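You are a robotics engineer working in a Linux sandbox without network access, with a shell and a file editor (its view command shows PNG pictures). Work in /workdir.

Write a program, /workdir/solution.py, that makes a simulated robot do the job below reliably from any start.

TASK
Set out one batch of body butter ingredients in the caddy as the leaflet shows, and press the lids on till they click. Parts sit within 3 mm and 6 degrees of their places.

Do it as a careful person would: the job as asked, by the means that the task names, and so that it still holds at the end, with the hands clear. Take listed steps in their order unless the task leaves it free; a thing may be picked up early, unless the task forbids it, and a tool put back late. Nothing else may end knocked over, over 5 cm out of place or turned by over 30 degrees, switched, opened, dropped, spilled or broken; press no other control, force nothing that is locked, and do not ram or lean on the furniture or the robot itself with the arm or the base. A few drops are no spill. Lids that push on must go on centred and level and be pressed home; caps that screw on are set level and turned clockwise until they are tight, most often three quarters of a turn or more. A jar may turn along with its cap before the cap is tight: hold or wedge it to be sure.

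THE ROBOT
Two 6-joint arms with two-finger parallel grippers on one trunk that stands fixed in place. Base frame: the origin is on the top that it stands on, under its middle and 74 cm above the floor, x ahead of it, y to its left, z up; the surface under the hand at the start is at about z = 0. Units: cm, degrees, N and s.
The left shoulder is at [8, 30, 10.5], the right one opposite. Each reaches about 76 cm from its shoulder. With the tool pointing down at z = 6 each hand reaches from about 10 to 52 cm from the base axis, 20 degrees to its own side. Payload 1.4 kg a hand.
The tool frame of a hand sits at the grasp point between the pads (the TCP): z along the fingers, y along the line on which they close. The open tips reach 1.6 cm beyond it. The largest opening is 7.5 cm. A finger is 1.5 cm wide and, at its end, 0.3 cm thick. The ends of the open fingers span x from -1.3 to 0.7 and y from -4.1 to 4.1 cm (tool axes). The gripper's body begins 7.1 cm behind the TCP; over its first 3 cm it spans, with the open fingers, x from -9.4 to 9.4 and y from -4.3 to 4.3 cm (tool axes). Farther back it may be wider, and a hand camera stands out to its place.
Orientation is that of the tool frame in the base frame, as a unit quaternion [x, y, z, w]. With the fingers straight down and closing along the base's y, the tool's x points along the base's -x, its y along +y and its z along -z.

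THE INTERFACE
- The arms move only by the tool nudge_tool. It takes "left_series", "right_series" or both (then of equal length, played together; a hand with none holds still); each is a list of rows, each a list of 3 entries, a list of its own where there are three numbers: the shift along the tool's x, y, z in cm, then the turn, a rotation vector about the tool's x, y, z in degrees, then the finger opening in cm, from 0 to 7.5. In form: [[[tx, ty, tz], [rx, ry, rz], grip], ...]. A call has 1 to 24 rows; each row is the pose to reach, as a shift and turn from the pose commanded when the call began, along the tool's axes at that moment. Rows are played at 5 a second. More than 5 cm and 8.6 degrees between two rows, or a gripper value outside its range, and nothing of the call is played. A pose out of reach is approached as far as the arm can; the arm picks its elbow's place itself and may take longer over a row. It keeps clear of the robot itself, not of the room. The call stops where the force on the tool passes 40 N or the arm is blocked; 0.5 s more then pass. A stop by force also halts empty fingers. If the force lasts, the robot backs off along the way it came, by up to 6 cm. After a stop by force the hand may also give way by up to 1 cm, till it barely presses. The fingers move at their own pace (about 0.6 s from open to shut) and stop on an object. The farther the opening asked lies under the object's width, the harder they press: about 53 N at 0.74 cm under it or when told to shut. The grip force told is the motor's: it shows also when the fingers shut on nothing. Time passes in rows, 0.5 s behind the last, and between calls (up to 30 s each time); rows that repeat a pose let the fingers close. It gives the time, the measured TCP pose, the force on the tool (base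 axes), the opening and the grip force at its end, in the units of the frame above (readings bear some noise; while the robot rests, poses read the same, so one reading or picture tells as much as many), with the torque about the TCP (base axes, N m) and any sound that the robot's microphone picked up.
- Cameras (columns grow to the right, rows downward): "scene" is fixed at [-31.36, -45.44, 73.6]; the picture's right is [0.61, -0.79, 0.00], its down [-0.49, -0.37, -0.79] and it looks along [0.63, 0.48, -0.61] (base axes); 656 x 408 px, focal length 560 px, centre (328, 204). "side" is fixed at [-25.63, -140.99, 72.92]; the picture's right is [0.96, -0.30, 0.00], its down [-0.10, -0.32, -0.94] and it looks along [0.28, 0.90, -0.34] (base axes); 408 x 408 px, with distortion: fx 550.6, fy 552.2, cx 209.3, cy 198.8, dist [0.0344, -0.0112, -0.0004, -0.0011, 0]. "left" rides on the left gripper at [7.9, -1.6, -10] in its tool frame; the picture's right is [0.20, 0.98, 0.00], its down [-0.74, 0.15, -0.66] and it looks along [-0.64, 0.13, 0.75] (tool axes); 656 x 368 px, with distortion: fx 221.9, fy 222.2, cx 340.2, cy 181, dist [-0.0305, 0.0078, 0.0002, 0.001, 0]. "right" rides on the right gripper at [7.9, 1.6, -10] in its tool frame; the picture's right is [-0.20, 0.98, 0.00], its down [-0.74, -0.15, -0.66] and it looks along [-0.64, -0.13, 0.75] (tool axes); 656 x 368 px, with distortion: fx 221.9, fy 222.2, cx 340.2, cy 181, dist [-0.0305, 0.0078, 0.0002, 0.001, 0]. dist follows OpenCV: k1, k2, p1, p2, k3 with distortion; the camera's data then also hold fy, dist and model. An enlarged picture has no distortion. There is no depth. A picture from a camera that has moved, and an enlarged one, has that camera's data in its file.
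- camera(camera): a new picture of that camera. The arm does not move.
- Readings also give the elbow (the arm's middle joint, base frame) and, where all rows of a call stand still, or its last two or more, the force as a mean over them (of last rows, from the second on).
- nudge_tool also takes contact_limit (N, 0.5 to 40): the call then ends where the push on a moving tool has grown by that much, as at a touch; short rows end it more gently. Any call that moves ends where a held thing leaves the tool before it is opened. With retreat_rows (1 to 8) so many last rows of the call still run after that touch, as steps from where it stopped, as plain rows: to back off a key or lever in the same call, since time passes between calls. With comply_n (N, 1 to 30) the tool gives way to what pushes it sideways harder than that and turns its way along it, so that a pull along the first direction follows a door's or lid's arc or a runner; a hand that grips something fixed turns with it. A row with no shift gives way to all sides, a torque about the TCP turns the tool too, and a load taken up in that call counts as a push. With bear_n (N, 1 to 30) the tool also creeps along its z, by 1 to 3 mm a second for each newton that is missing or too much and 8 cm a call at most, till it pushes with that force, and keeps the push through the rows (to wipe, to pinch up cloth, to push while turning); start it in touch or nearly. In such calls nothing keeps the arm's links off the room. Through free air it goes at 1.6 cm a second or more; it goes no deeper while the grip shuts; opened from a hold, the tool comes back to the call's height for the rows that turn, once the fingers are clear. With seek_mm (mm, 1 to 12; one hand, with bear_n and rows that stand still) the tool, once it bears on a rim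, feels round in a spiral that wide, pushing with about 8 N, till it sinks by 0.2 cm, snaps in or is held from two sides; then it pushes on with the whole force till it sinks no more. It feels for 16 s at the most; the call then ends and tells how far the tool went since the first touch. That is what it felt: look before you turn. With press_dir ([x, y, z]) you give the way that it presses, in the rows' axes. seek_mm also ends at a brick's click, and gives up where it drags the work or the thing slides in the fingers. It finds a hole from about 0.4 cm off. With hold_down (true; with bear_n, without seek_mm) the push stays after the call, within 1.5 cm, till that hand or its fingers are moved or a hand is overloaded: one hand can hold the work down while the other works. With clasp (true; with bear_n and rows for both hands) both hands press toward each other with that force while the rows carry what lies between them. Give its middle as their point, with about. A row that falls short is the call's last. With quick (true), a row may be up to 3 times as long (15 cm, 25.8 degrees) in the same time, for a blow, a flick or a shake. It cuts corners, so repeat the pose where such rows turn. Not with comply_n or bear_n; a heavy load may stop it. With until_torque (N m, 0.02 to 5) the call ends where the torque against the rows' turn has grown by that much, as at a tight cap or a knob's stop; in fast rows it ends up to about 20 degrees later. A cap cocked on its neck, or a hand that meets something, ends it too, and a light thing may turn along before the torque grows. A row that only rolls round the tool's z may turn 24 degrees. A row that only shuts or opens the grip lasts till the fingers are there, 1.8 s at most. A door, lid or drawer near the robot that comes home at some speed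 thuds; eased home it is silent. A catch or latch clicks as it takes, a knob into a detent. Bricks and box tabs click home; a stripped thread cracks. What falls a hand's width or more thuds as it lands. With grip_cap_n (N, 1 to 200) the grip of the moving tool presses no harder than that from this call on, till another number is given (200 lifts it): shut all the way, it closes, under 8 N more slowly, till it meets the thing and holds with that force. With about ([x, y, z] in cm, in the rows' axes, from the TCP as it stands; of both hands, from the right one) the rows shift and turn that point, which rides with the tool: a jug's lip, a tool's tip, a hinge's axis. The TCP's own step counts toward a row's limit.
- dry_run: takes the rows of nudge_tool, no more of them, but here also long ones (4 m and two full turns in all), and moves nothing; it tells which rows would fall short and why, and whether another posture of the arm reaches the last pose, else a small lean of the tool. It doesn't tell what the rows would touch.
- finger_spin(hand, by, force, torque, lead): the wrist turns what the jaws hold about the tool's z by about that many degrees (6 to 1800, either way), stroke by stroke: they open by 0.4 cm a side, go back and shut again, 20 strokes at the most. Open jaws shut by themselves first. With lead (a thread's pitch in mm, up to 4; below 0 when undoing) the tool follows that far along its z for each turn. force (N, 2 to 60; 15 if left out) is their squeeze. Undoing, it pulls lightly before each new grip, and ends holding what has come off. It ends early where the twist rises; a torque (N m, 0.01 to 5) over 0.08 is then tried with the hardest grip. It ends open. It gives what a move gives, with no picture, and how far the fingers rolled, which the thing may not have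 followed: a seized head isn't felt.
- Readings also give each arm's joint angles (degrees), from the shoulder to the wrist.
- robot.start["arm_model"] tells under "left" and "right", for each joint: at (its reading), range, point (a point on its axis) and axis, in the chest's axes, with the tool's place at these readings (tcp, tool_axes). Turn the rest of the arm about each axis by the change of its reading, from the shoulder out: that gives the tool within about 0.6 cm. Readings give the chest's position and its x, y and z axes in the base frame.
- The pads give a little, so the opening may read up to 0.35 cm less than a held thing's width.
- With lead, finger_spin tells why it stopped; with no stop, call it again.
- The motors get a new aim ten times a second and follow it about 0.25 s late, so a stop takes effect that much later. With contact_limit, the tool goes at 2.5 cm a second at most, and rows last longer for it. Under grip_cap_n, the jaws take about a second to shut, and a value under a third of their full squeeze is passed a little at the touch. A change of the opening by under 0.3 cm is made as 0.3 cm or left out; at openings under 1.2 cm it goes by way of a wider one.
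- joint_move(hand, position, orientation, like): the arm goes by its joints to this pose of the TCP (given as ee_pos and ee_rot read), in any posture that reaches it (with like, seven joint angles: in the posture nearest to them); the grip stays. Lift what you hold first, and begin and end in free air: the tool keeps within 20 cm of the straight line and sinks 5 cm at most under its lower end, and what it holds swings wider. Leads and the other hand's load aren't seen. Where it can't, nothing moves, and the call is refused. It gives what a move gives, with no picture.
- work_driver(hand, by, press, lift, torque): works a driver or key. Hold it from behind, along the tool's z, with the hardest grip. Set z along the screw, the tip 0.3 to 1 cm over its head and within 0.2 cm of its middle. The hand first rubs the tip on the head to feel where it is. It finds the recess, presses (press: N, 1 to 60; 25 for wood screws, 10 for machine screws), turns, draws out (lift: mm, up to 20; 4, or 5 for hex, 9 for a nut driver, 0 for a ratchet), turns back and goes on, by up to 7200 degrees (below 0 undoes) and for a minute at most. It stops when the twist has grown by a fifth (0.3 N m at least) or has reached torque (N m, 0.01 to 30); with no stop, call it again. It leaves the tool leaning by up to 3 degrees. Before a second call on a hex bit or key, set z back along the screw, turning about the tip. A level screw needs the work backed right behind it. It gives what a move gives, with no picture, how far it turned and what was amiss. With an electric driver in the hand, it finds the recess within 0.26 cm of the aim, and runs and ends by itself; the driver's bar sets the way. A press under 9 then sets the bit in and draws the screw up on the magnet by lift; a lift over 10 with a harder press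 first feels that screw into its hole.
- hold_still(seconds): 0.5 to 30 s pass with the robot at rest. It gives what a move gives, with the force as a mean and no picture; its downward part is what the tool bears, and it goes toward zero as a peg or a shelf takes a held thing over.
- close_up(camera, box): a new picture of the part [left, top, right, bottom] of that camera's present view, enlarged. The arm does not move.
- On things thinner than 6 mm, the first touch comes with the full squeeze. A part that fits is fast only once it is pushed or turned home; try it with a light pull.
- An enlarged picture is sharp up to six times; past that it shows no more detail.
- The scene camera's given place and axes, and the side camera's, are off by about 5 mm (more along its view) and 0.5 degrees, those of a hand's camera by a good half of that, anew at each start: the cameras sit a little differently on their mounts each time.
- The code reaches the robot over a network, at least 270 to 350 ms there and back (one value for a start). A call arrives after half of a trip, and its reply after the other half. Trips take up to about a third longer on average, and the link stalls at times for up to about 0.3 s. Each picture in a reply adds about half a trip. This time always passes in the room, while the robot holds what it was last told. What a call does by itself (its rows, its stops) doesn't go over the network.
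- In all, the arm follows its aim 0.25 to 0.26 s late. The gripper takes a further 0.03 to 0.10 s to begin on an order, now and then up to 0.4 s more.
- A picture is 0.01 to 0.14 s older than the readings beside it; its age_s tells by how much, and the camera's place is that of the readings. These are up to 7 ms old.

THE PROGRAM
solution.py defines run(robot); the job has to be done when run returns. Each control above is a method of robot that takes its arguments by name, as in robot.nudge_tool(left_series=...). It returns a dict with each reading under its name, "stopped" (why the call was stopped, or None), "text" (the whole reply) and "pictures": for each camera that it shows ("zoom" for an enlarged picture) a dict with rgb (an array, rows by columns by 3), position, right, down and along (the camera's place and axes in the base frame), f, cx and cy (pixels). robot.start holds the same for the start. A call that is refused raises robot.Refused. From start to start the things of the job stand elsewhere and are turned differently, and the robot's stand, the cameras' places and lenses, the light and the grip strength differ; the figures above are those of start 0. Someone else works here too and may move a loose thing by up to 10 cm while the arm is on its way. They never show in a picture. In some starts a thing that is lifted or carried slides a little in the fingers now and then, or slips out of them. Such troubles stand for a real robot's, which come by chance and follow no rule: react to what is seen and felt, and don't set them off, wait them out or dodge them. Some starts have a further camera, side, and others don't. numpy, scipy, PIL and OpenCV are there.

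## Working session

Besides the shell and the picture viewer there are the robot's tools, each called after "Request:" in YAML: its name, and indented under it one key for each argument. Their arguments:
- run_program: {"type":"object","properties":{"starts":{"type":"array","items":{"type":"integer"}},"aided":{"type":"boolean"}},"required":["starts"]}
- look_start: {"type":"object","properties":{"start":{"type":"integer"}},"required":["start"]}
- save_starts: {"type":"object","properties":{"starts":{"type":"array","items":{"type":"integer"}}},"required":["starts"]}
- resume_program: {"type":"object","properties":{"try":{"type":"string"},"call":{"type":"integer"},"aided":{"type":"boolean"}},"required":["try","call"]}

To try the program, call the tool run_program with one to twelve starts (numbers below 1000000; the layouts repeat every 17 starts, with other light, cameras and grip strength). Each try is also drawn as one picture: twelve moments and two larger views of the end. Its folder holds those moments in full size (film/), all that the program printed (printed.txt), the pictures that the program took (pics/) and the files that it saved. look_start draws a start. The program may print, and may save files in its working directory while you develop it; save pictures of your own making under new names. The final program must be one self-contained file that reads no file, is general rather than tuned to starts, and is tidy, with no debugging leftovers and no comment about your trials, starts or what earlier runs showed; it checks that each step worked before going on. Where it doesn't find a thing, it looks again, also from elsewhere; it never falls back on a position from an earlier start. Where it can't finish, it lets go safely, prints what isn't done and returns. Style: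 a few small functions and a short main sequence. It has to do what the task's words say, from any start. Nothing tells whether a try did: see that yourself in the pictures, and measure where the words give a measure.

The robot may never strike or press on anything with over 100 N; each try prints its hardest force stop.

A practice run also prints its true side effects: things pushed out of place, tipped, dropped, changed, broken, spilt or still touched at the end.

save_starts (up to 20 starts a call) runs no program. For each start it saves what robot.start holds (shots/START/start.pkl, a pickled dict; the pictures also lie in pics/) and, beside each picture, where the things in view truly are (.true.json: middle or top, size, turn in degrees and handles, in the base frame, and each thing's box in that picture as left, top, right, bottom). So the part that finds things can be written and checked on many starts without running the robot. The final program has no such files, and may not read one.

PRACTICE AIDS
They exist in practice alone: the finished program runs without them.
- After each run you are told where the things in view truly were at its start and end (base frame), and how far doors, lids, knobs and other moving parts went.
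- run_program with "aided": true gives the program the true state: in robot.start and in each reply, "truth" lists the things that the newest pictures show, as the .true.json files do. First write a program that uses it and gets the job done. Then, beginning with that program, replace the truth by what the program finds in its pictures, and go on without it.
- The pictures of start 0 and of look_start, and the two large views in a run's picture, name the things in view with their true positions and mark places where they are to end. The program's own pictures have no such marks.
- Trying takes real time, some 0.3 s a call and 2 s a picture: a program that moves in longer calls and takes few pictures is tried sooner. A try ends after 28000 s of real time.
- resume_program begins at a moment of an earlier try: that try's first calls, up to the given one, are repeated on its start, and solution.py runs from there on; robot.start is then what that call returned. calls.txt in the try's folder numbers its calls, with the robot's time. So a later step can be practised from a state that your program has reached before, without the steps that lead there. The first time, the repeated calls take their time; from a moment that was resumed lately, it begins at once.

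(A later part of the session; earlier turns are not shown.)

Request:
run_program:
  starts: [119,120,121,122,123,124,125,126,127,128,129,130]

```text
start 119: the program ran to its end; ended at 123 s after 90 calls; force stops 0; side effects: none; picture: runs/010_start119/film.png
truly, at the start (base frame, cm): ingredient caddy middle [35.6, 19.0, 2.3], turned -90.0 degrees; small glass pot middle [45.2, -1.4, 2.9], turned -88.0 degrees; small glass pot middle [33.6, -0.5, 2.9], turned -90.0 degrees; small glass pot middle [9.7, -8.3, 1.9], turned -28.0 degrees; beeswax disc middle [38.1, 45.8, 1.8], turned 1.0 degrees; shea butter disc middle [44.1, 39.0, 1.8], turned -90.0 degrees; shea butter disc middle [28.9, 51.3, 1.8], turned -21.0 degrees; coconut oil disc middle [16.8, 41.8, 1.8], turned 47.0 degrees; coconut oil disc middle [31.9, 44.5, 1.8], turned -113.0 degrees; lavender vial middle [18.4, 5.9, 4.5], turned -25.0 degrees; tea tree vial middle [24.7, 19.4, 4.5], turned -176.0 degrees; pot lid middle [43.6, -13.9, 1.7], turned -103.0 degrees; pot lid middle [33.6, -9.3, 1.7], turned -90.0 degrees; pot lid middle [25.5, -0.5, 1.7], turned -29.0 degrees; cocoa butter disc middle [36.6, 39.0, 1.8], turned -90.0 degrees; guest towel middle [29.6, -30.3, 1.9], its own corners [[24.0, -19.4, 0.3], [22.4, -33.2, 1.9], [18.6, -41.2, 0.7], [31.4, -20.6, 5.0]], 33% lying open
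truly, at the end (base frame, cm): ingredient caddy middle [35.6, 19.0, 2.3], turned -90.0 degrees; small glass pot middle [45.2, -1.4, 2.9], turned -88.0 degrees; small glass pot middle [33.6, -0.5, 2.9], turned -90.0 degrees; small glass pot middle [9.7, -8.3, 1.9], turned -28.0 degrees; beeswax disc middle [38.1, 45.8, 1.8], turned 1.0 degrees; shea butter disc middle [44.1, 39.0, 1.8], turned -90.0 degrees; shea butter disc middle [28.9, 51.3, 1.8], turned -21.0 degrees; coconut oil disc middle [16.8, 41.8, 1.8], turned 47.0 degrees; coconut oil disc middle [31.9, 44.5, 1.8], turned -113.0 degrees; lavender vial middle [18.4, 5.9, 4.5], turned -25.0 degrees; tea tree vial middle [24.7, 19.4, 4.5], turned -176.0 degrees; pot lid middle [43.6, -13.9, 1.7], turned -103.0 degrees; pot lid middle [33.6, -9.3, 1.7], turned -90.0 degrees; pot lid middle [25.5, -0.5, 1.7], turned -29.0 degrees; clove vial middle [21.6, 27.5, 4.5], turned -90.0 degrees; guest towel middle [29.6, -30.3, 1.9], its own corners [[24.0, -19.4, 0.3], [22.4, -33.2, 1.9], [18.6, -41.2, 0.7], [31.4, -20.6, 5.0]], 33% lying open

start 120: the program ran to its end; ended at 116 s after 90 calls; force stops 0; side effects: none; picture: runs/010_start120/film.png
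truly, at the start (base frame, cm): ingredient caddy middle [35.6, -1.0, 2.3], turned -90.0 degrees; small glass pot middle [42.6, -20.5, 2.9], turned -90.0 degrees; small glass pot middle [33.6, -20.5, 2.9], turned -90.0 degrees; small glass pot middle [15.7, -22.5, 2.7], turned 86.0 degrees; beeswax disc middle [29.0, 16.2, 1.8], turned -139.0 degrees; shea butter disc middle [44.1, 19.0, 1.8], turned -90.0 degrees; shea butter disc middle [29.1, 26.5, 1.8], turned -90.0 degrees; coconut oil disc middle [15.4, 18.6, 1.4], turned -114.0 degrees; coconut oil disc middle [36.7, 28.1, 1.8], turned 22.0 degrees; lavender vial middle [17.2, -12.8, 4.5], turned -122.0 degrees; tea tree vial middle [25.3, 0.0, 4.5], turned 124.0 degrees; pot lid middle [49.0, -31.0, 1.5], turned 13.0 degrees; pot lid middle [39.3, -31.1, 1.7], turned -58.0 degrees; pot lid middle [24.5, -31.2, 1.7], turned -111.0 degrees; cocoa butter disc middle [44.1, 26.5, 1.8], turned -90.0 degrees; cocoa butter disc middle [36.6, 19.0, 1.8], turned -90.0 degrees
truly, at the end (base frame, cm): ingredient caddy middle [35.6, -1.0, 2.3], turned -90.0 degrees; small glass pot middle [42.6, -20.5, 2.9], turned -90.0 degrees; small glass pot middle [33.6, -20.5, 2.9], turned -90.0 degrees; small glass pot middle [15.7, -22.5, 2.7], turned 86.0 degrees; beeswax disc middle [29.0, 16.2, 1.8], turned -139.0 degrees; shea butter disc middle [44.1, 19.0, 1.8], turned -90.0 degrees; shea butter disc middle [29.1, 26.5, 1.8], turned -90.0 degrees; coconut oil disc middle [15.4, 18.6, 1.4], turned -114.0 degrees; coconut oil disc middle [36.7, 28.1, 1.8], turned 22.0 degrees; lavender vial middle [17.2, -12.8, 4.5], turned -122.0 degrees; tea tree vial middle [25.3, 0.0, 4.5], turned 124.0 degrees; pot lid middle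 [49.0, -31.0, 1.5], turned 13.0 degrees; pot lid middle [39.3, -31.1, 1.7], turned -58.0 degrees; pot lid middle [24.5, -31.2, 1.7], turned -111.0 degrees; guest towel middle [29.6, -50.3, 1.9], its own corners [[24.0, -39.4, 0.3], [22.4, -53.2, 1.9], [18.6, -61.2, 0.7], [31.4, -40.6, 5.0]], 33% lying open; cocoa butter disc middle [36.6, 19.0, 1.8], turned -90.0 degrees

start 121: the program ran to its end; ended at 112 s after 90 calls; force stops 0; side effects: none; picture: runs/010_start121/film.png
truly, at the start (base frame, cm): ingredient caddy middle [35.6, -1.0, 2.3], turned -90.0 degrees; small glass pot middle [42.6, -20.5, 2.9], turned -90.0 degrees; small glass pot middle [33.6, -20.5, 2.9], turned -90.0 degrees; small glass pot middle [10.1, -17.8, 1.9], turned 91.0 degrees; beeswax disc middle [28.6, 20.5, 1.8], turned 83.0 degrees; shea butter disc middle [43.2, 19.3, 1.8], turned 33.0 degrees; shea butter disc middle [30.3, 27.9, 1.8], turned -101.0 degrees; coconut oil disc middle [10.4, 13.0, 0.8], turned 42.0 degrees; coconut oil disc middle [36.6, 26.5, 1.8], turned -90.0 degrees; lavender vial middle [24.0, -12.6, 4.5], turned -32.0 degrees; tea tree vial middle [10.7, -9.7, 3.5], turned 57.0 degrees; pot lid middle [48.2, -33.6, 1.3], turned 124.0 degrees; pot lid middle [33.6, -29.3, 1.7], turned -90.0 degrees; pot lid middle [26.3, -33.7, 1.7], turned -79.0 degrees; cocoa butter disc middle [44.1, 26.5, 1.8], turned -90.0 degrees; cocoa butter disc middle [36.6, 19.0, 1.8], turned -90.0 degrees
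truly, at the end (base frame, cm): ingredient caddy middle [35.6, -1.0, 2.3], turned -90.0 degrees; small glass pot middle [42.6, -20.5, 2.9], turned -90.0 degrees; small glass pot middle [33.6, -20.5, 2.9], turned -90.0 degrees; small glass pot middle [10.1, -17.8, 1.9], turned 91.0 degrees; beeswax disc middle [28.6, 20.5, 1.8], turned 83.0 degrees; shea butter disc middle [43.2, 19.3, 1.8], turned 33.0 degrees; shea butter disc middle [30.3, 27.9, 1.8], turned -101.0 degrees; coconut oil disc middle [10.4, 13.0, 0.8], turned 42.0 degrees; coconut oil disc middle [36.6, 26.5, 1.8], turned -90.0 degrees; lavender vial middle [24.0, -12.6, 4.5], turned -32.0 degrees; pot lid middle [48.2, -33.6, 1.3], turned 124.0 degrees; pot lid middle [33.6, -29.3, 1.7], turned -90.0 degrees; pot lid middle [26.3, -33.7, 1.7], turned -79.0 degrees; guest towel middle [29.6, -50.3, 1.9], its own corners [[24.0, -39.4, 0.3], [22.4, -53.2, 1.9], [18.6, -61.2, 0.7], [31.4, -40.6, 5.0]], 33% lying open; cocoa butter disc middle [36.6, 19.0, 1.8], turned -90.0 degrees; cocoa butter disc middle [44.1, 26.5, 1.8], turned -90.0 degrees

start 122: the program ran to its end; ended at 114 s after 90 calls; force stops 0; side effects: none; picture: runs/010_start122/film.png
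truly, at the start (base frame, cm): ingredient caddy middle [36.8, 1.4, 2.3], turned 92.0 degrees; small glass pot middle [42.6, -20.5, 2.9], turned -90.0 degrees; small glass pot middle [34.3, -18.2, 2.9], turned 23.0 degrees; small glass pot middle [24.4, -33.2, 2.9], turned 16.0 degrees; beeswax disc middle [36.2, 32.8, 1.4], turned -177.0 degrees; shea butter disc middle [41.9, 18.4, 1.8], turned 107.0 degrees; shea butter disc middle [29.9, 32.5, 1.6], turned 91.0 degrees; coconut oil disc middle [18.3, 21.8, 1.8], turned 30.0 degrees; coconut oil disc middle [29.0, 22.2, 1.8], turned 26.0 degrees; lavender vial middle [17.6, -11.8, 4.5], turned 126.0 degrees; tea tree vial middle [23.0, -2.1, 4.5], turned -13.0 degrees; pot lid middle [44.7, -27.6, 1.7], turned -178.0 degrees; pot lid middle [35.5, -29.3, 1.7], turned 150.0 degrees; pot lid middle [17.4, -22.0, 1.7], turned -42.0 degrees; cocoa butter disc middle [44.1, 26.5, 1.8], turned -90.0 degrees; cocoa butter disc middle [36.6, 19.0, 1.8], turned -90.0 degrees
truly, at the end (base frame, cm): ingredient caddy middle [36.8, 1.4, 2.3], turned 92.0 degrees; small glass pot middle [42.6, -20.5, 2.9], turned -90.0 degrees; small glass pot middle [34.3, -18.2, 2.9], turned 23.0 degrees; small glass pot middle [24.4, -33.2, 2.9], turned 16.0 degrees; beeswax disc middle [36.2, 32.8, 1.4], turned -177.0 degrees; shea butter disc middle [41.9, 18.4, 1.8], turned 107.0 degrees; shea butter disc middle [29.9, 32.5, 1.6], turned 91.0 degrees; coconut oil disc middle [18.3, 21.8, 1.8], turned 30.0 degrees; coconut oil disc middle [29.0, 22.2, 1.8], turned 26.0 degrees; lavender vial middle [17.6, -11.8, 4.5], turned 126.0 degrees; tea tree vial middle [23.0, -2.1, 4.5], turned -13.0 degrees; pot lid middle [44.7, -27.6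, 1.7], turned -178.0 degrees; pot lid middle [35.5, -29.3, 1.7], turned 150.0 degrees; pot lid middle [17.4, -22.0, 1.7], turned -42.0 degrees; guest towel middle [29.6, -50.3, 1.9], its own corners [[24.0, -39.4, 0.3], [22.4, -53.2, 1.9], [18.6, -61.2, 0.7], [31.4, -40.6, 5.0]], 33% lying open; cocoa butter disc middle [36.6, 19.0, 1.8], turned -90.0 degrees

start 123: the program ran to its end; ended at 121 s after 90 calls; force stops 0; side effects: none; picture: runs/010_start123/film.png
truly, at the start (base frame, cm): ingredient caddy middle [35.6, 29.0, 2.3], turned -90.0 degrees; small glass pot middle [44.5, 8.6, 2.9], turned -157.0 degrees; small glass pot middle [33.6, 9.5, 2.9], turned -90.0 degrees; small glass pot middle [15.4, 6.3, 2.6], turned -56.0 degrees; beeswax disc middle [43.8, 63.1, 1.3], turned -23.0 degrees; shea butter disc middle [44.1, 49.0, 1.8], turned -90.0 degrees; shea butter disc middle [30.6, 55.9, 1.8], turned -177.0 degrees; coconut oil disc middle [10.5, 50.7, 0.8], turned 179.0 degrees; coconut oil disc middle [28.7, 49.4, 1.8], turned -93.0 degrees; lavender vial middle [13.1, 20.3, 1.5], turned -88.0 degrees; tea tree vial middle [12.7, 15.5, 1.5], turned 85.0 degrees; pot lid middle [45.6, -4.7, 1.5], turned -58.0 degrees; pot lid middle [35.2, -1.9, 1.7], turned -76.0 degrees; pot lid middle [26.7, 6.4, 1.7], turned -174.0 degrees; guest towel middle [29.6, -20.3, 1.9], its own corners [[24.0, -9.4, 0.3], [22.4, -23.2, 1.9], [18.6, -31.2, 0.7], [31.4, -10.6, 5.0]], 33% lying open; clove vial middle [21.6, 37.5, 4.5], turned -90.0 degrees
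truly, at the end (base frame, cm): ingredient caddy middle [35.6, 29.0, 2.3], turned -90.0 degrees; small glass pot middle [44.5, 8.6, 2.9], turned -157.0 degrees; small glass pot middle [33.6, 9.5, 2.9], turned -90.0 degrees; small glass pot middle [15.4, 6.3, 2.6], turned -56.0 degrees; beeswax disc middle [43.8, 63.1, 1.3], turned -23.0 degrees; shea butter disc middle [44.1, 49.0, 1.8], turned -90.0 degrees; shea butter disc middle [30.6, 55.9, 1.8], turned -177.0 degrees; coconut oil disc middle [10.5, 50.7, 0.8], turned 179.0 degrees; coconut oil disc middle [28.7, 49.4, 1.8], turned -93.0 degrees; lavender vial middle [13.1, 20.3, 1.5], turned -88.0 degrees; tea tree vial middle [12.7, 15.5, 1.5], turned 85.0 degrees; pot lid middle [45.6, -4.7, 1.5], turned -58.0 degrees; pot lid middle [26.7, 6.4, 1.7], turned -174.0 degrees; clove vial middle [21.6, 37.5, 4.5], turned -90.0 degrees; green prep board middle [32.6, 29.0, 0.5], turned -90.0 degrees; guest towel middle [29.6, -20.3, 1.9], its own corners [[24.0, -9.4, 0.3], [22.4, -23.2, 1.9], [18.6, -31.2, 0.7], [31.4, -10.6, 5.0]], 33% lying open

start 124: the program ran to its end; ended at 114 s after 90 calls; force stops 0; side effects: none; picture: runs/010_start124/film.png
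truly, at the start (base frame, cm): ingredient caddy middle [35.6, 1.1, 2.3], turned 68.0 degrees; small glass pot middle [43.0, -22.2, 2.9], turned -43.0 degrees; small glass pot middle [36.1, -17.9, 2.9], turned -179.0 degrees; beeswax disc middle [32.0, 25.1, 1.8], turned 126.0 degrees; shea butter disc middle [43.8, 20.7, 1.8], turned 84.0 degrees; shea butter disc middle [41.7, 31.8, 1.8], turned 110.0 degrees; coconut oil disc middle [19.0, 12.8, 1.8], turned -180.0 degrees; coconut oil disc middle [35.0, 31.4, 1.8], turned 85.0 degrees; lavender vial middle [9.6, -13.2, 3.5], turned 141.0 degrees; tea tree vial middle [17.1, -12.4, 4.5], turned 85.0 degrees; pot lid middle [43.3, -34.6, 1.5], turned -136.0 degrees; pot lid middle [32.4, -33.7, 1.7], turned -142.0 degrees; pot lid middle [28.3, -22.1, 1.7], turned 108.0 degrees; cocoa butter disc middle [44.1, 26.5, 1.8], turned -90.0 degrees; cocoa butter disc middle [36.6, 19.0, 1.8], turned -90.0 degrees; guest towel middle [29.6, -50.3, 1.9], its own corners [[24.0, -39.4, 0.3], [22.4, -53.2, 1.9], [18.6, -61.2, 0.7], [31.4, -40.6, 5.0]], 33% lying open
truly, at the end (base frame, cm): ingredient caddy middle [35.6, 1.1, 2.3], turned 68.0 degrees; small glass pot middle [43.0, -22.2, 2.9], turned -43.0 degrees; small glass pot middle [36.1, -17.9, 2.9], turned -179.0 degrees; beeswax disc middle [32.0, 25.1, 1.8], turned 126.0 degrees; shea butter disc middle [43.8, 20.7, 1.8], turned 84.0 degrees; shea butter disc middle [41.7, 31.8, 1.8], turned 110.0 degrees; coconut oil disc middle [19.0, 12.8, 1.8], turned -180.0 degrees; coconut oil disc middle [35.0, 31.4, 1.8], turned 85.0 degrees; lavender vial middle [9.6, -13.2, 3.5], turned 141.0 degrees; tea tree vial middle [17.1, -12.4, 4.5], turned 85.0 degrees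; pot lid middle [43.3, -34.6, 1.5], turned -136.0 degrees; pot lid middle [32.4, -33.7, 1.7], turned -142.0 degrees; pot lid middle [28.3, -22.1, 1.7], turned 108.0 degrees; guest towel middle [29.6, -50.3, 1.9], its own corners [[24.0, -39.4, 0.3], [22.4, -53.2, 1.9], [18.6, -61.2, 0.7], [31.4, -40.6, 5.0]], 33% lying open; cocoa butter disc middle [36.6, 19.0, 1.8], turned -90.0 degrees; cocoa butter disc middle [44.1, 26.5, 1.8], turned -90.0 degrees

start 125: the program ran to its end; ended at 115 s after 90 calls; force stops 0; side effects: none; picture: runs/010_start125/film.png
truly, at the start (base frame, cm): ingredient caddy middle [35.6, -1.0, 2.3], turned -90.0 degrees; small glass pot middle [45.6, -18.2, 2.9], turned 90.0 degrees; small glass pot middle [33.6, -18.5, 2.9], turned 176.0 degrees; small glass pot middle [24.1, -22.9, 2.9], turned 127.0 degrees; beeswax disc middle [29.1, 19.0, 1.8], turned -90.0 degrees; shea butter disc middle [46.4, 3.6, 1.8], turned 174.0 degrees; shea butter disc middle [29.1, 31.0, 1.8], turned 8.0 degrees; coconut oil disc middle [8.4, 15.3, 0.8], turned 86.0 degrees; coconut oil disc middle [31.3, 25.1, 1.8], turned -53.0 degrees; lavender vial middle [10.8, -13.6, 1.5], turned 89.0 degrees; tea tree vial middle [22.0, -12.9, 4.5], turned 39.0 degrees; pot lid middle [46.3, -34.5, 1.4], turned 43.0 degrees; pot lid middle [32.6, -26.4, 1.7], turned 12.0 degrees; pot lid middle [16.5, -33.7, 1.3], turned -150.0 degrees; cocoa butter disc middle [44.1, 26.5, 1.8], turned -90.0 degrees; cocoa butter disc middle [36.6, 19.0, 1.8], turned -90.0 degrees
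truly, at the end (base frame, cm): ingredient caddy middle [35.6, -1.0, 2.3], turned -90.0 degrees; small glass pot middle [45.6, -18.2, 2.9], turned 90.0 degrees; small glass pot middle [33.6, -18.5, 2.9], turned 176.0 degrees; small glass pot middle [24.1, -22.9, 2.9], turned 127.0 degrees; beeswax disc middle [29.1, 19.0, 1.8], turned -90.0 degrees; shea butter disc middle [46.4, 3.6, 1.8], turned 174.0 degrees; shea butter disc middle [29.1, 31.0, 1.8], turned 8.0 degrees; coconut oil disc middle [8.4, 15.3, 0.8], turned 86.0 degrees; coconut oil disc middle [31.3, 25.1, 1.8], turned -53.0 degrees; lavender vial middle [10.8, -13.6, 1.5], turned 89.0 degrees; tea tree vial middle [22.0, -12.9, 4.5], turned 39.0 degrees; pot lid middle [46.3, -34.5, 1.4], turned 43.0 degrees; pot lid middle [32.6, -26.4, 1.7], turned 12.0 degrees; pot lid middle [16.5, -33.7, 1.3], turned -150.0 degrees; guest towel middle [29.6, -50.3, 1.9], its own corners [[24.0, -39.4, 0.3], [22.4, -53.2, 1.9], [18.6, -61.2, 0.7], [31.4, -40.6, 5.0]], 33% lying open; cocoa butter disc middle [36.6, 19.0, 1.8], turned -90.0 degrees

start 126: the program ran to its end; ended at 111 s after 90 calls; force stops 0; side effects: none; picture: runs/010_start126/film.png
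truly, at the start (base frame, cm): ingredient caddy middle [35.6, 9.0, 2.3], turned -90.0 degrees; small glass pot middle [41.9, -12.1, 2.9], turned 79.0 degrees; small glass pot middle [33.6, -10.5, 2.9], turned -90.0 degrees; small glass pot middle [15.1, -22.0, 2.5], turned -166.0 degrees; beeswax disc middle [29.1, 29.0, 1.8], turned -90.0 degrees; shea butter disc middle [44.1, 29.0, 1.8], turned -90.0 degrees; shea butter disc middle [28.6, 38.6, 1.8], turned 88.0 degrees; coconut oil disc middle [23.7, 24.9, 1.8], turned 18.0 degrees; coconut oil disc middle [36.9, 40.7, 1.8], turned -130.0 degrees; lavender vial middle [21.7, 12.7, 4.5], turned 104.0 degrees; tea tree vial middle [11.0, -1.8, 3.5], turned 59.0 degrees; pot lid middle [49.0, -20.2, 1.5], turned 30.0 degrees; pot lid middle [40.9, -23.0, 1.7], turned 174.0 degrees; pot lid middle [23.8, -9.0, 1.7], turned 10.0 degrees; cocoa butter disc middle [36.6, 29.0, 1.8], turned -90.0 degrees; cocoa butter disc middle [44.1, 36.5, 1.8], turned -90.0 degrees
truly, at the end (base frame, cm): ingredient caddy middle [35.6, 9.0, 2.3], turned -90.0 degrees; small glass pot middle [41.9, -12.1, 2.9], turned 79.0 degrees; small glass pot middle [33.6, -10.5, 2.9], turned -90.0 degrees; small glass pot middle [15.1, -22.0, 2.5], turned -166.0 degrees; beeswax disc middle [29.1, 29.0, 1.8], turned -90.0 degrees; shea butter disc middle [44.1, 29.0, 1.8], turned -90.0 degrees; shea butter disc middle [28.6, 38.6, 1.8], turned 88.0 degrees; coconut oil disc middle [23.7, 24.9, 1.8], turned 18.0 degrees; coconut oil disc middle [36.9, 40.7, 1.8], turned -130.0 degrees; lavender vial middle [21.7, 12.7, 4.5], turned 104.0 degrees; tea tree vial middle [11.0, -1.8, 3.5], turned 59.0 degrees; pot lid middle [49.0, -20.2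, 1.5], turned 30.0 degrees; pot lid middle [40.9, -23.0, 1.7], turned 174.0 degrees; pot lid middle [23.8, -9.0, 1.7], turned 10.0 degrees; guest towel middle [29.6, -40.3, 1.9], its own corners [[24.0, -29.4, 0.3], [22.4, -43.2, 1.9], [18.6, -51.2, 0.7], [31.4, -30.6, 5.0]], 33% lying open; clove vial middle [21.6, 17.5, 4.5], turned -90.0 degrees

start 127: the program ran to its end; ended at 115 s after 90 calls; force stops 0; side effects: none; picture: runs/010_start127/film.png
truly, at the start (base frame, cm): ingredient caddy middle [35.6, -1.0, 2.3], turned -90.0 degrees; small glass pot middle [41.9, -18.9, 2.9], turned -156.0 degrees; small glass pot middle [32.0, -18.5, 2.9], turned -18.0 degrees; small glass pot middle [24.0, -25.0, 2.9], turned -94.0 degrees; beeswax disc middle [29.1, 19.0, 1.8], turned -90.0 degrees; shea butter disc middle [44.7, 17.2, 1.8], turned -40.0 degrees; shea butter disc middle [29.1, 26.5, 1.8], turned -90.0 degrees; coconut oil disc middle [20.0, 19.5, 1.8], turned 24.0 degrees; coconut oil disc middle [36.6, 31.3, 1.8], turned -93.0 degrees; lavender vial middle [10.9, -14.9, 3.5], turned -106.0 degrees; tea tree vial middle [9.9, -5.1, 3.5], turned 95.0 degrees; pot lid middle [47.3, -29.8, 1.7], turned -84.0 degrees; pot lid middle [38.6, -28.8, 1.7], turned 55.0 degrees; pot lid middle [16.7, -33.0, 1.4], turned 135.0 degrees; cocoa butter disc middle [44.1, 26.5, 1.8], turned -90.0 degrees; cocoa butter disc middle [36.6, 19.0, 1.8], turned -90.0 degrees
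truly, at the end (base frame, cm): ingredient caddy middle [35.6, -1.0, 2.3], turned -90.0 degrees; small glass pot middle [41.9, -18.9, 2.9], turned -156.0 degrees; small glass pot middle [32.0, -18.5, 2.9], turned -18.0 degrees; small glass pot middle [24.0, -25.0, 2.9], turned -94.0 degrees; beeswax disc middle [29.1, 19.0, 1.8], turned -90.0 degrees; shea butter disc middle [44.7, 17.2, 1.8], turned -40.0 degrees; shea butter disc middle [29.1, 26.5, 1.8], turned -90.0 degrees; coconut oil disc middle [20.0, 19.5, 1.8], turned 24.0 degrees; coconut oil disc middle [36.6, 31.3, 1.8], turned -93.0 degrees; lavender vial middle [10.9, -14.9, 3.5], turned -106.0 degrees; tea tree vial middle [9.9, -5.1, 3.5], turned 95.0 degrees; pot lid middle [47.3, -29.8, 1.7], turned -84.0 degrees; pot lid middle [38.6, -28.8, 1.7], turned 55.0 degrees; pot lid middle [16.7, -33.0, 1.4], turned 135.0 degrees; guest towel middle [29.6, -50.3, 1.9], its own corners [[24.0, -39.4, 0.3], [22.4, -53.2, 1.9], [18.6, -61.2, 0.7], [31.4, -40.6, 5.0]], 33% lying open; cocoa butter disc middle [36.6, 19.0, 1.8], turned -90.0 degrees

start 128: the program ran to its end; ended at 114 s after 90 calls; force stops 0; side effects: none; picture: runs/010_start128/film.png
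truly, at the start (base frame, cm): ingredient caddy middle [35.6, -1.0, 2.3], turned -90.0 degrees; small glass pot middle [42.5, -22.3, 2.9], turned -179.0 degrees; small glass pot middle [33.0, -18.6, 2.9], turned -171.0 degrees; small glass pot middle [17.0, -22.0, 3.0], turned -62.0 degrees; beeswax disc middle [34.3, 33.1, 1.4], turned 53.0 degrees; shea butter disc middle [46.2, 11.3, 1.8], turned 174.0 degrees; shea butter disc middle [28.8, 21.1, 1.8], turned 3.0 degrees; coconut oil disc middle [22.2, 14.9, 1.8], turned 127.0 degrees; coconut oil disc middle [33.5, 26.4, 1.8], turned 92.0 degrees; lavender vial middle [24.6, -15.2, 4.5], turned 162.0 degrees; tea tree vial middle [22.2, -5.4, 4.5], turned 67.0 degrees; pot lid middle [49.1, -30.8, 1.5], turned -48.0 degrees; pot lid middle [33.6, -26.7, 1.7], turned 91.0 degrees; pot lid middle [19.2, -33.6, 1.7], turned -158.0 degrees; cocoa butter disc middle [44.1, 26.5, 1.8], turned -90.0 degrees; cocoa butter disc middle [36.6, 19.0, 1.8], turned -90.0 degrees
truly, at the end (base frame, cm): ingredient caddy middle [35.6, -1.0, 2.3], turned -90.0 degrees; small glass pot middle [42.5, -22.3, 2.9], turned -179.0 degrees; small glass pot middle [33.0, -18.6, 2.9], turned -171.0 degrees; small glass pot middle [17.0, -22.0, 3.0], turned -62.0 degrees; beeswax disc middle [34.3, 33.1, 1.4], turned 53.0 degrees; shea butter disc middle [46.2, 11.3, 1.8], turned 174.0 degrees; shea butter disc middle [28.8, 21.1, 1.8], turned 3.0 degrees; coconut oil disc middle [22.2, 14.9, 1.8], turned 127.0 degrees; coconut oil disc middle [33.5, 26.4, 1.8], turned 92.0 degrees; lavender vial middle [24.6, -15.2, 4.5], turned 162.0 degrees; tea tree vial middle [22.2, -5.4, 4.5], turned 67.0 degrees; pot lid middle [49.1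, -30.8, 1.5], turned -48.0 degrees; pot lid middle [33.6, -26.7, 1.7], turned 91.0 degrees; pot lid middle [19.2, -33.6, 1.7], turned -158.0 degrees; guest towel middle [29.6, -50.3, 1.9], its own corners [[24.0, -39.4, 0.3], [22.4, -53.2, 1.9], [18.6, -61.2, 0.7], [31.4, -40.6, 5.0]], 33% lying open; cocoa butter disc middle [36.6, 19.0, 1.8], turned -90.0 degrees

start 129: the program ran to its end; ended at 114 s after 90 calls; force stops 0; side effects: none; picture: runs/010_start129/film.png
truly, at the start (base frame, cm): ingredient caddy middle [35.6, 4.0, 2.3], turned -90.0 degrees; small glass pot middle [42.6, -15.5, 2.9], turned -90.0 degrees; small glass pot middle [31.9, -14.0, 2.9], turned -50.0 degrees; small glass pot middle [25.3, -26.1, 2.9], turned 104.0 degrees; beeswax disc middle [29.1, 24.0, 1.8], turned -90.0 degrees; shea butter disc middle [44.1, 24.0, 1.8], turned -90.0 degrees; shea butter disc middle [29.3, 35.9, 1.8], turned -152.0 degrees; coconut oil disc middle [12.7, 24.1, 0.8], turned -95.0 degrees; coconut oil disc middle [38.8, 36.2, 1.8], turned 178.0 degrees; lavender vial middle [7.8, -4.6, 3.5], turned -118.0 degrees; tea tree vial middle [22.6, -9.7, 4.5], turned 103.0 degrees; pot lid middle [40.7, -29.5, 1.5], turned 6.0 degrees; pot lid middle [33.6, -24.3, 1.7], turned -90.0 degrees; pot lid middle [15.8, -27.4, 1.3], turned 31.0 degrees; cocoa butter disc middle [44.1, 31.5, 1.8], turned -90.0 degrees; cocoa butter disc middle [36.6, 24.0, 1.8], turned -90.0 degrees
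truly, at the end (base frame, cm): ingredient caddy middle [35.6, 4.0, 2.3], turned -90.0 degrees; small glass pot middle [42.6, -15.5, 2.9], turned -90.0 degrees; small glass pot middle [31.9, -14.0, 2.9], turned -50.0 degrees; small glass pot middle [25.3, -26.1, 2.9], turned 104.0 degrees; beeswax disc middle [29.1, 24.0, 1.8], turned -90.0 degrees; shea butter disc middle [44.1, 24.0, 1.8], turned -90.0 degrees; shea butter disc middle [29.3, 35.9, 1.8], turned -152.0 degrees; coconut oil disc middle [12.7, 24.1, 0.8], turned -95.0 degrees; coconut oil disc middle [38.8, 36.2, 1.8], turned 178.0 degrees; lavender vial middle [7.8, -4.6, 3.5], turned -118.0 degrees; tea tree vial middle [22.6, -9.7, 4.5], turned 103.0 degrees; pot lid middle [40.7, -29.5, 1.5], turned 6.0 degrees; pot lid middle [33.6, -24.3, 1.7], turned -90.0 degrees; pot lid middle [15.8, -27.4, 1.3], turned 31.0 degrees; guest towel middle [29.6, -45.3, 1.9], its own corners [[24.0, -34.4, 0.3], [22.4, -48.2, 1.9], [18.6, -56.2, 0.7], [31.4, -35.6, 5.0]], 33% lying open; cocoa butter disc middle [36.6, 24.0, 1.8], turned -90.0 degrees

start 130: the program ran to its end; ended at 119 s after 90 calls; force stops 0; side effects: none; picture: runs/010_start130/film.png
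truly, at the start (base frame, cm): ingredient caddy middle [35.6, -1.0, 2.3], turned -90.0 degrees; small glass pot middle [42.6, -20.5, 2.9], turned -90.0 degrees; small glass pot middle [34.7, -20.3, 2.9], turned 83.0 degrees; small glass pot middle [24.6, -20.5, 2.9], turned -90.0 degrees; beeswax disc middle [29.1, 19.0, 1.8], turned -90.0 degrees; shea butter disc middle [44.1, 19.0, 1.8], turned -90.0 degrees; shea butter disc middle [28.5, 28.3, 1.8], turned -59.0 degrees; coconut oil disc middle [8.6, 11.2, 0.8], turned -126.0 degrees; coconut oil disc middle [37.6, 33.1, 1.4], turned -68.0 degrees; lavender vial middle [10.8, -8.5, 3.5], turned 71.0 degrees; tea tree vial middle [19.9, -11.0, 4.5], turned -59.0 degrees; pot lid middle [48.2, -31.9, 1.5], turned -161.0 degrees; pot lid middle [33.6, -29.3, 1.7], turned -90.0 degrees; pot lid middle [22.7, -32.1, 1.7], turned 0.0 degrees; cocoa butter disc middle [44.1, 26.5, 1.8], turned -90.0 degrees; cocoa butter disc middle [36.6, 19.0, 1.8], turned -90.0 degrees
truly, at the end (base frame, cm): ingredient caddy middle [35.6, -1.0, 2.3], turned -90.0 degrees; small glass pot middle [42.6, -20.5, 2.9], turned -90.0 degrees; small glass pot middle [34.7, -20.3, 2.9], turned 83.0 degrees; small glass pot middle [24.6, -20.5, 2.9], turned -90.0 degrees; beeswax disc middle [29.1, 19.0, 1.8], turned -90.0 degrees; shea butter disc middle [44.1, 19.0, 1.8], turned -90.0 degrees; shea butter disc middle [28.5, 28.3, 1.8], turned -59.0 degrees; coconut oil disc middle [8.6, 11.2, 0.8], turned -126.0 degrees; coconut oil disc middle [37.6, 33.1, 1.4], turned -68.0 degrees; lavender vial middle [10.8, -8.5, 3.5], turned 71.0 degrees; tea tree vial middle [19.9, -11.0, 4.5], turned -59.0 degrees; pot lid middle [48.2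, -31.9, 1.5], turned -161.0 degrees; pot lid middle [33.6, -29.3, 1.7], turned -90.0 degrees; pot lid middle [22.7, -32.1, 1.7], turned 0.0 degrees; guest towel middle [29.6, -50.3, 1.9], its own corners [[24.0, -39.4, 0.3], [22.4, -53.2, 1.9], [18.6, -61.2, 0.7], [31.4, -40.6, 5.0]], 33% lying open; cocoa butter disc middle [36.6, 19.0, 1.8], turned -90.0 degrees
```

Request:
run_program:
  starts: [131,132,133,134,135]

```text
start 131: the program ran to its end; ended at 119 s after 90 calls; force stops 0; side effects: none; picture: runs/011_start131/film.png
truly, at the start (base frame, cm): ingredient caddy middle [33.5, 7.4, 2.3], turned 92.0 degrees; small glass pot middle [43.3, -10.8, 2.9], turned 33.0 degrees; small glass pot middle [34.5, -14.6, 2.9], turned -52.0 degrees; small glass pot middle [20.3, -13.7, 3.0], turned -8.0 degrees; beeswax disc middle [29.1, 24.0, 1.8], turned -90.0 degrees; shea butter disc middle [44.8, 25.7, 1.8], turned -96.0 degrees; shea butter disc middle [29.1, 36.8, 1.8], turned 165.0 degrees; coconut oil disc middle [24.1, 25.8, 1.8], turned -96.0 degrees; coconut oil disc middle [36.6, 31.5, 1.8], turned -90.0 degrees; lavender vial middle [6.2, -7.5, 3.5], turned 0.0 degrees; tea tree vial middle [21.6, 4.0, 4.5], turned -90.0 degrees; pot lid middle [46.6, -26.0, 1.7], turned 38.0 degrees; pot lid middle [34.8, -28.9, 1.7], turned -176.0 degrees; pot lid middle [26.6, -22.5, 1.7], turned -81.0 degrees; cocoa butter disc middle [44.1, 31.5, 1.8], turned -90.0 degrees; cocoa butter disc middle [36.6, 24.0, 1.8], turned -90.0 degrees
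truly, at the end (base frame, cm): ingredient caddy middle [33.5, 7.4, 2.3], turned 92.0 degrees; small glass pot middle [43.3, -10.8, 2.9], turned 33.0 degrees; small glass pot middle [34.5, -14.6, 2.9], turned -52.0 degrees; small glass pot middle [20.3, -13.7, 3.0], turned -8.0 degrees; beeswax disc middle [29.1, 24.0, 1.8], turned -90.0 degrees; shea butter disc middle [44.8, 25.7, 1.8], turned -96.0 degrees; shea butter disc middle [29.1, 36.8, 1.8], turned 165.0 degrees; coconut oil disc middle [24.1, 25.8, 1.8], turned -96.0 degrees; coconut oil disc middle [36.6, 31.5, 1.8], turned -90.0 degrees; lavender vial middle [6.2, -7.5, 3.5], turned 0.0 degrees; tea tree vial middle [21.6, 4.0, 4.5], turned -90.0 degrees; pot lid middle [46.6, -26.0, 1.7], turned 38.0 degrees; pot lid middle [34.8, -28.9, 1.7], turned -176.0 degrees; pot lid middle [26.6, -22.5, 1.7], turned -81.0 degrees; guest towel middle [29.6, -45.3, 1.9], its own corners [[24.0, -34.4, 0.3], [22.4, -48.2, 1.9], [18.6, -56.2, 0.7], [31.4, -35.6, 5.0]], 33% lying open; cocoa butter disc middle [36.6, 24.0, 1.8], turned -90.0 degrees

start 132: the program ran to its end; ended at 116 s after 90 calls; force stops 0; side effects: none; picture: runs/011_start132/film.png
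truly, at the start (base frame, cm): ingredient caddy middle [33.3, 1.4, 2.3], turned -89.0 degrees; small glass pot middle [43.8, -15.9, 2.9], turned -68.0 degrees; small glass pot middle [33.6, -20.5, 2.9], turned -90.0 degrees; small glass pot middle [24.6, -20.5, 2.9], turned -90.0 degrees; beeswax disc middle [40.6, 32.6, 1.5], turned -55.0 degrees; shea butter disc middle [44.1, 19.0, 1.8], turned -90.0 degrees; shea butter disc middle [29.1, 26.5, 1.8], turned -90.0 degrees; coconut oil disc middle [10.9, 10.9, 0.8], turned -107.0 degrees; coconut oil disc middle [32.4, 32.8, 1.5], turned -86.0 degrees; lavender vial middle [13.1, -13.6, 3.5], turned -37.0 degrees; tea tree vial middle [20.1, -8.6, 4.5], turned -24.0 degrees; pot lid middle [40.5, -29.7, 1.7], turned 5.0 degrees; pot lid middle [32.5, -28.6, 1.7], turned -125.0 degrees; pot lid middle [16.8, -35.0, 1.2], turned 103.0 degrees; cocoa butter disc middle [44.1, 26.5, 1.8], turned -90.0 degrees; cocoa butter disc middle [36.6, 19.0, 1.8], turned -90.0 degrees
truly, at the end (base frame, cm): ingredient caddy middle [33.3, 1.4, 2.3], turned -89.0 degrees; small glass pot middle [43.8, -15.9, 2.9], turned -68.0 degrees; small glass pot middle [33.6, -20.5, 2.9], turned -90.0 degrees; small glass pot middle [24.6, -20.5, 2.9], turned -90.0 degrees; beeswax disc middle [40.6, 32.6, 1.5], turned -55.0 degrees; shea butter disc middle [44.1, 19.0, 1.8], turned -90.0 degrees; shea butter disc middle [29.1, 26.5, 1.8], turned -90.0 degrees; coconut oil disc middle [10.9, 10.9, 0.8], turned -107.0 degrees; coconut oil disc middle [32.4, 32.8, 1.5], turned -86.0 degrees; lavender vial middle [13.1, -13.6, 3.5], turned -37.0 degrees; tea tree vial middle [20.1, -8.6, 4.5], turned -24.0 degrees; pot lid middle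 [40.5, -29.7, 1.7], turned 5.0 degrees; pot lid middle [32.5, -28.6, 1.7], turned -125.0 degrees; pot lid middle [16.8, -35.0, 1.2], turned 103.0 degrees; guest towel middle [29.6, -50.3, 1.9], its own corners [[24.0, -39.4, 0.3], [22.4, -53.2, 1.9], [18.6, -61.2, 0.7], [31.4, -40.6, 5.0]], 33% lying open; cocoa butter disc middle [36.6, 19.0, 1.8], turned -90.0 degrees

start 133: the program ran to its end; ended at 117 s after 90 calls; force stops 0; side effects: none; picture: runs/011_start133/film.png
truly, at the start (base frame, cm): ingredient caddy middle [35.6, 9.0, 2.3], turned -90.0 degrees; small glass pot middle [42.6, -10.5, 2.9], turned -90.0 degrees; small glass pot middle [31.5, -8.3, 2.9], turned -22.0 degrees; small glass pot middle [17.1, -23.9, 3.0], turned 11.0 degrees; beeswax disc middle [29.1, 29.0, 1.8], turned -90.0 degrees; shea butter disc middle [44.1, 29.0, 1.8], turned -90.0 degrees; shea butter disc middle [30.5, 38.6, 1.8], turned 103.0 degrees; coconut oil disc middle [15.5, 24.1, 1.4], turned -63.0 degrees; coconut oil disc middle [42.1, 42.9, 1.4], turned 75.0 degrees; lavender vial middle [23.5, 3.6, 4.5], turned -65.0 degrees; tea tree vial middle [21.6, 9.0, 4.5], turned -90.0 degrees; pot lid middle [47.4, -21.2, 1.7], turned 59.0 degrees; pot lid middle [34.9, -24.5, 1.5], turned -178.0 degrees; pot lid middle [19.5, -9.2, 1.7], turned -60.0 degrees; cocoa butter disc middle [36.6, 29.0, 1.8], turned -90.0 degrees; cocoa butter disc middle [44.1, 36.5, 1.8], turned -90.0 degrees
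truly, at the end (base frame, cm): ingredient caddy middle [35.6, 9.0, 2.3], turned -90.0 degrees; small glass pot middle [42.6, -10.5, 2.9], turned -90.0 degrees; small glass pot middle [31.5, -8.3, 2.9], turned -22.0 degrees; small glass pot middle [17.1, -23.9, 3.0], turned 11.0 degrees; beeswax disc middle [29.1, 29.0, 1.8], turned -90.0 degrees; shea butter disc middle [44.1, 29.0, 1.8], turned -90.0 degrees; shea butter disc middle [30.5, 38.6, 1.8], turned 103.0 degrees; coconut oil disc middle [15.5, 24.1, 1.4], turned -63.0 degrees; coconut oil disc middle [42.1, 42.9, 1.4], turned 75.0 degrees; lavender vial middle [23.5, 3.6, 4.5], turned -65.0 degrees; tea tree vial middle [21.6, 9.0, 4.5], turned -90.0 degrees; pot lid middle [47.4, -21.2, 1.7], turned 59.0 degrees; pot lid middle [34.9, -24.5, 1.5], turned -178.0 degrees; pot lid middle [19.5, -9.2, 1.7], turned -60.0 degrees; guest towel middle [29.6, -40.3, 1.9], its own corners [[24.0, -29.4, 0.3], [22.4, -43.2, 1.9], [18.6, -51.2, 0.7], [31.4, -30.6, 5.0]], 33% lying open; clove vial middle [21.6, 17.5, 4.5], turned -90.0 degrees

start 134: the program ran to its end; ended at 117 s after 90 calls; force stops 0; side effects: none; picture: runs/011_start134/film.png
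truly, at the start (base frame, cm): ingredient caddy middle [35.6, 9.0, 2.3], turned -90.0 degrees; small glass pot middle [42.5, -9.4, 2.9], turned 39.0 degrees; small glass pot middle [33.6, -10.5, 2.9], turned -90.0 degrees; small glass pot middle [10.4, -8.1, 1.9], turned -176.0 degrees; beeswax disc middle [29.1, 29.0, 1.8], turned -90.0 degrees; shea butter disc middle [43.9, 27.5, 1.8], turned -102.0 degrees; shea butter disc middle [43.0, 43.0, 1.4], turned -103.0 degrees; coconut oil disc middle [16.0, 30.0, 1.5], turned 89.0 degrees; coconut oil disc middle [29.5, 37.8, 1.8], turned -2.0 degrees; lavender vial middle [20.8, -3.6, 4.5], turned -70.0 degrees; tea tree vial middle [21.6, 7.4, 4.5], turned -22.0 degrees; pot lid middle [48.4, -23.8, 1.3], turned -5.0 degrees; pot lid middle [40.5, -18.3, 1.7], turned -108.0 degrees; pot lid middle [28.5, -21.4, 1.7], turned 105.0 degrees; cocoa butter disc middle [36.6, 29.0, 1.8], turned -90.0 degrees; cocoa butter disc middle [44.1, 36.5, 1.8], turned -90.0 degrees
truly, at the end (base frame, cm): ingredient caddy middle [35.6, 9.0, 2.3], turned -90.0 degrees; small glass pot middle [42.5, -9.4, 2.9], turned 39.0 degrees; small glass pot middle [33.6, -10.5, 2.9], turned -90.0 degrees; small glass pot middle [10.4, -8.1, 1.9], turned -176.0 degrees; beeswax disc middle [29.1, 29.0, 1.8], turned -90.0 degrees; shea butter disc middle [43.9, 27.5, 1.8], turned -102.0 degrees; shea butter disc middle [43.0, 43.0, 1.4], turned -103.0 degrees; coconut oil disc middle [16.0, 30.0, 1.5], turned 89.0 degrees; coconut oil disc middle [29.5, 37.8, 1.8], turned -2.0 degrees; lavender vial middle [20.8, -3.6, 4.5], turned -70.0 degrees; tea tree vial middle [21.6, 7.4, 4.5], turned -22.0 degrees; pot lid middle [48.4, -23.8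, 1.3], turned -5.0 degrees; pot lid middle [40.5, -18.3, 1.7], turned -108.0 degrees; pot lid middle [28.5, -21.4, 1.7], turned 105.0 degrees; guest towel middle [29.6, -40.3, 1.9], its own corners [[24.0, -29.4, 0.3], [22.4, -43.2, 1.9], [18.6, -51.2, 0.7], [31.4, -30.6, 5.0]], 33% lying open; clove vial middle [21.6, 17.5, 4.5], turned -90.0 degrees

start 135: the program ran to its end; ended at 119 s after 90 calls; force stops 0; side effects: none; picture: runs/011_start135/film.png
truly, at the start (base frame, cm): ingredient caddy middle [35.6, 29.0, 2.3], turned -90.0 degrees; small glass pot middle [44.8, 8.3, 2.9], turned -160.0 degrees; small glass pot middle [33.6, 9.5, 2.9], turned -90.0 degrees; small glass pot middle [14.7, 12.8, 2.5], turned 130.0 degrees; beeswax disc middle [29.1, 49.0, 1.8], turned -90.0 degrees; shea butter disc middle [42.8, 49.8, 1.8], turned 13.0 degrees; shea butter disc middle [38.8, 59.8, 1.8], turned -161.0 degrees; coconut oil disc middle [10.5, 48.9, 0.8], turned 97.0 degrees; coconut oil disc middle [28.3, 63.1, 1.4], turned 100.0 degrees; lavender vial middle [21.4, 17.2, 4.5], turned -105.0 degrees; tea tree vial middle [12.0, 20.6, 3.5], turned 146.0 degrees; pot lid middle [48.4, -3.0, 1.3], turned -161.0 degrees; pot lid middle [33.6, 0.7, 1.7], turned -90.0 degrees; pot lid middle [17.7, -2.7, 1.5], turned -79.0 degrees; green prep board middle [32.6, 29.0, 0.5], turned -90.0 degrees; guest towel middle [29.6, -20.3, 1.9], its own corners [[24.0, -9.4, 0.3], [22.4, -23.2, 1.9], [18.6, -31.2, 0.7], [31.4, -10.6, 5.0]], 33% lying open
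truly, at the end (base frame, cm): ingredient caddy middle [35.6, 29.0, 2.3], turned -90.0 degrees; small glass pot middle [44.8, 8.3, 2.9], turned -160.0 degrees; small glass pot middle [33.6, 9.5, 2.9], turned -90.0 degrees; small glass pot middle [14.7, 12.8, 2.5], turned 130.0 degrees; beeswax disc middle [29.1, 49.0, 1.8], turned -90.0 degrees; shea butter disc middle [42.8, 49.8, 1.8], turned 13.0 degrees; shea butter disc middle [38.8, 59.8, 1.8], turned -161.0 degrees; coconut oil disc middle [10.5, 48.9, 0.8], turned 97.0 degrees; coconut oil disc middle [28.3, 63.1, 1.4], turned 100.0 degrees; lavender vial middle [21.4, 17.2, 4.5], turned -105.0 degrees; tea tree vial middle [12.0, 20.6, 3.5], turned 146.0 degrees; pot lid middle [48.4, -3.0, 1.3], turned -161.0 degrees; pot lid middle [33.6, 0.7, 1.7], turned -90.0 degrees; pot lid middle [17.7, -2.7, 1.5], turned -79.0 degrees; clove vial middle [21.6, 37.5, 4.5], turned -90.0 degrees; green prep board middle [32.6, 29.0, 0.5], turned -90.0 degrees
```

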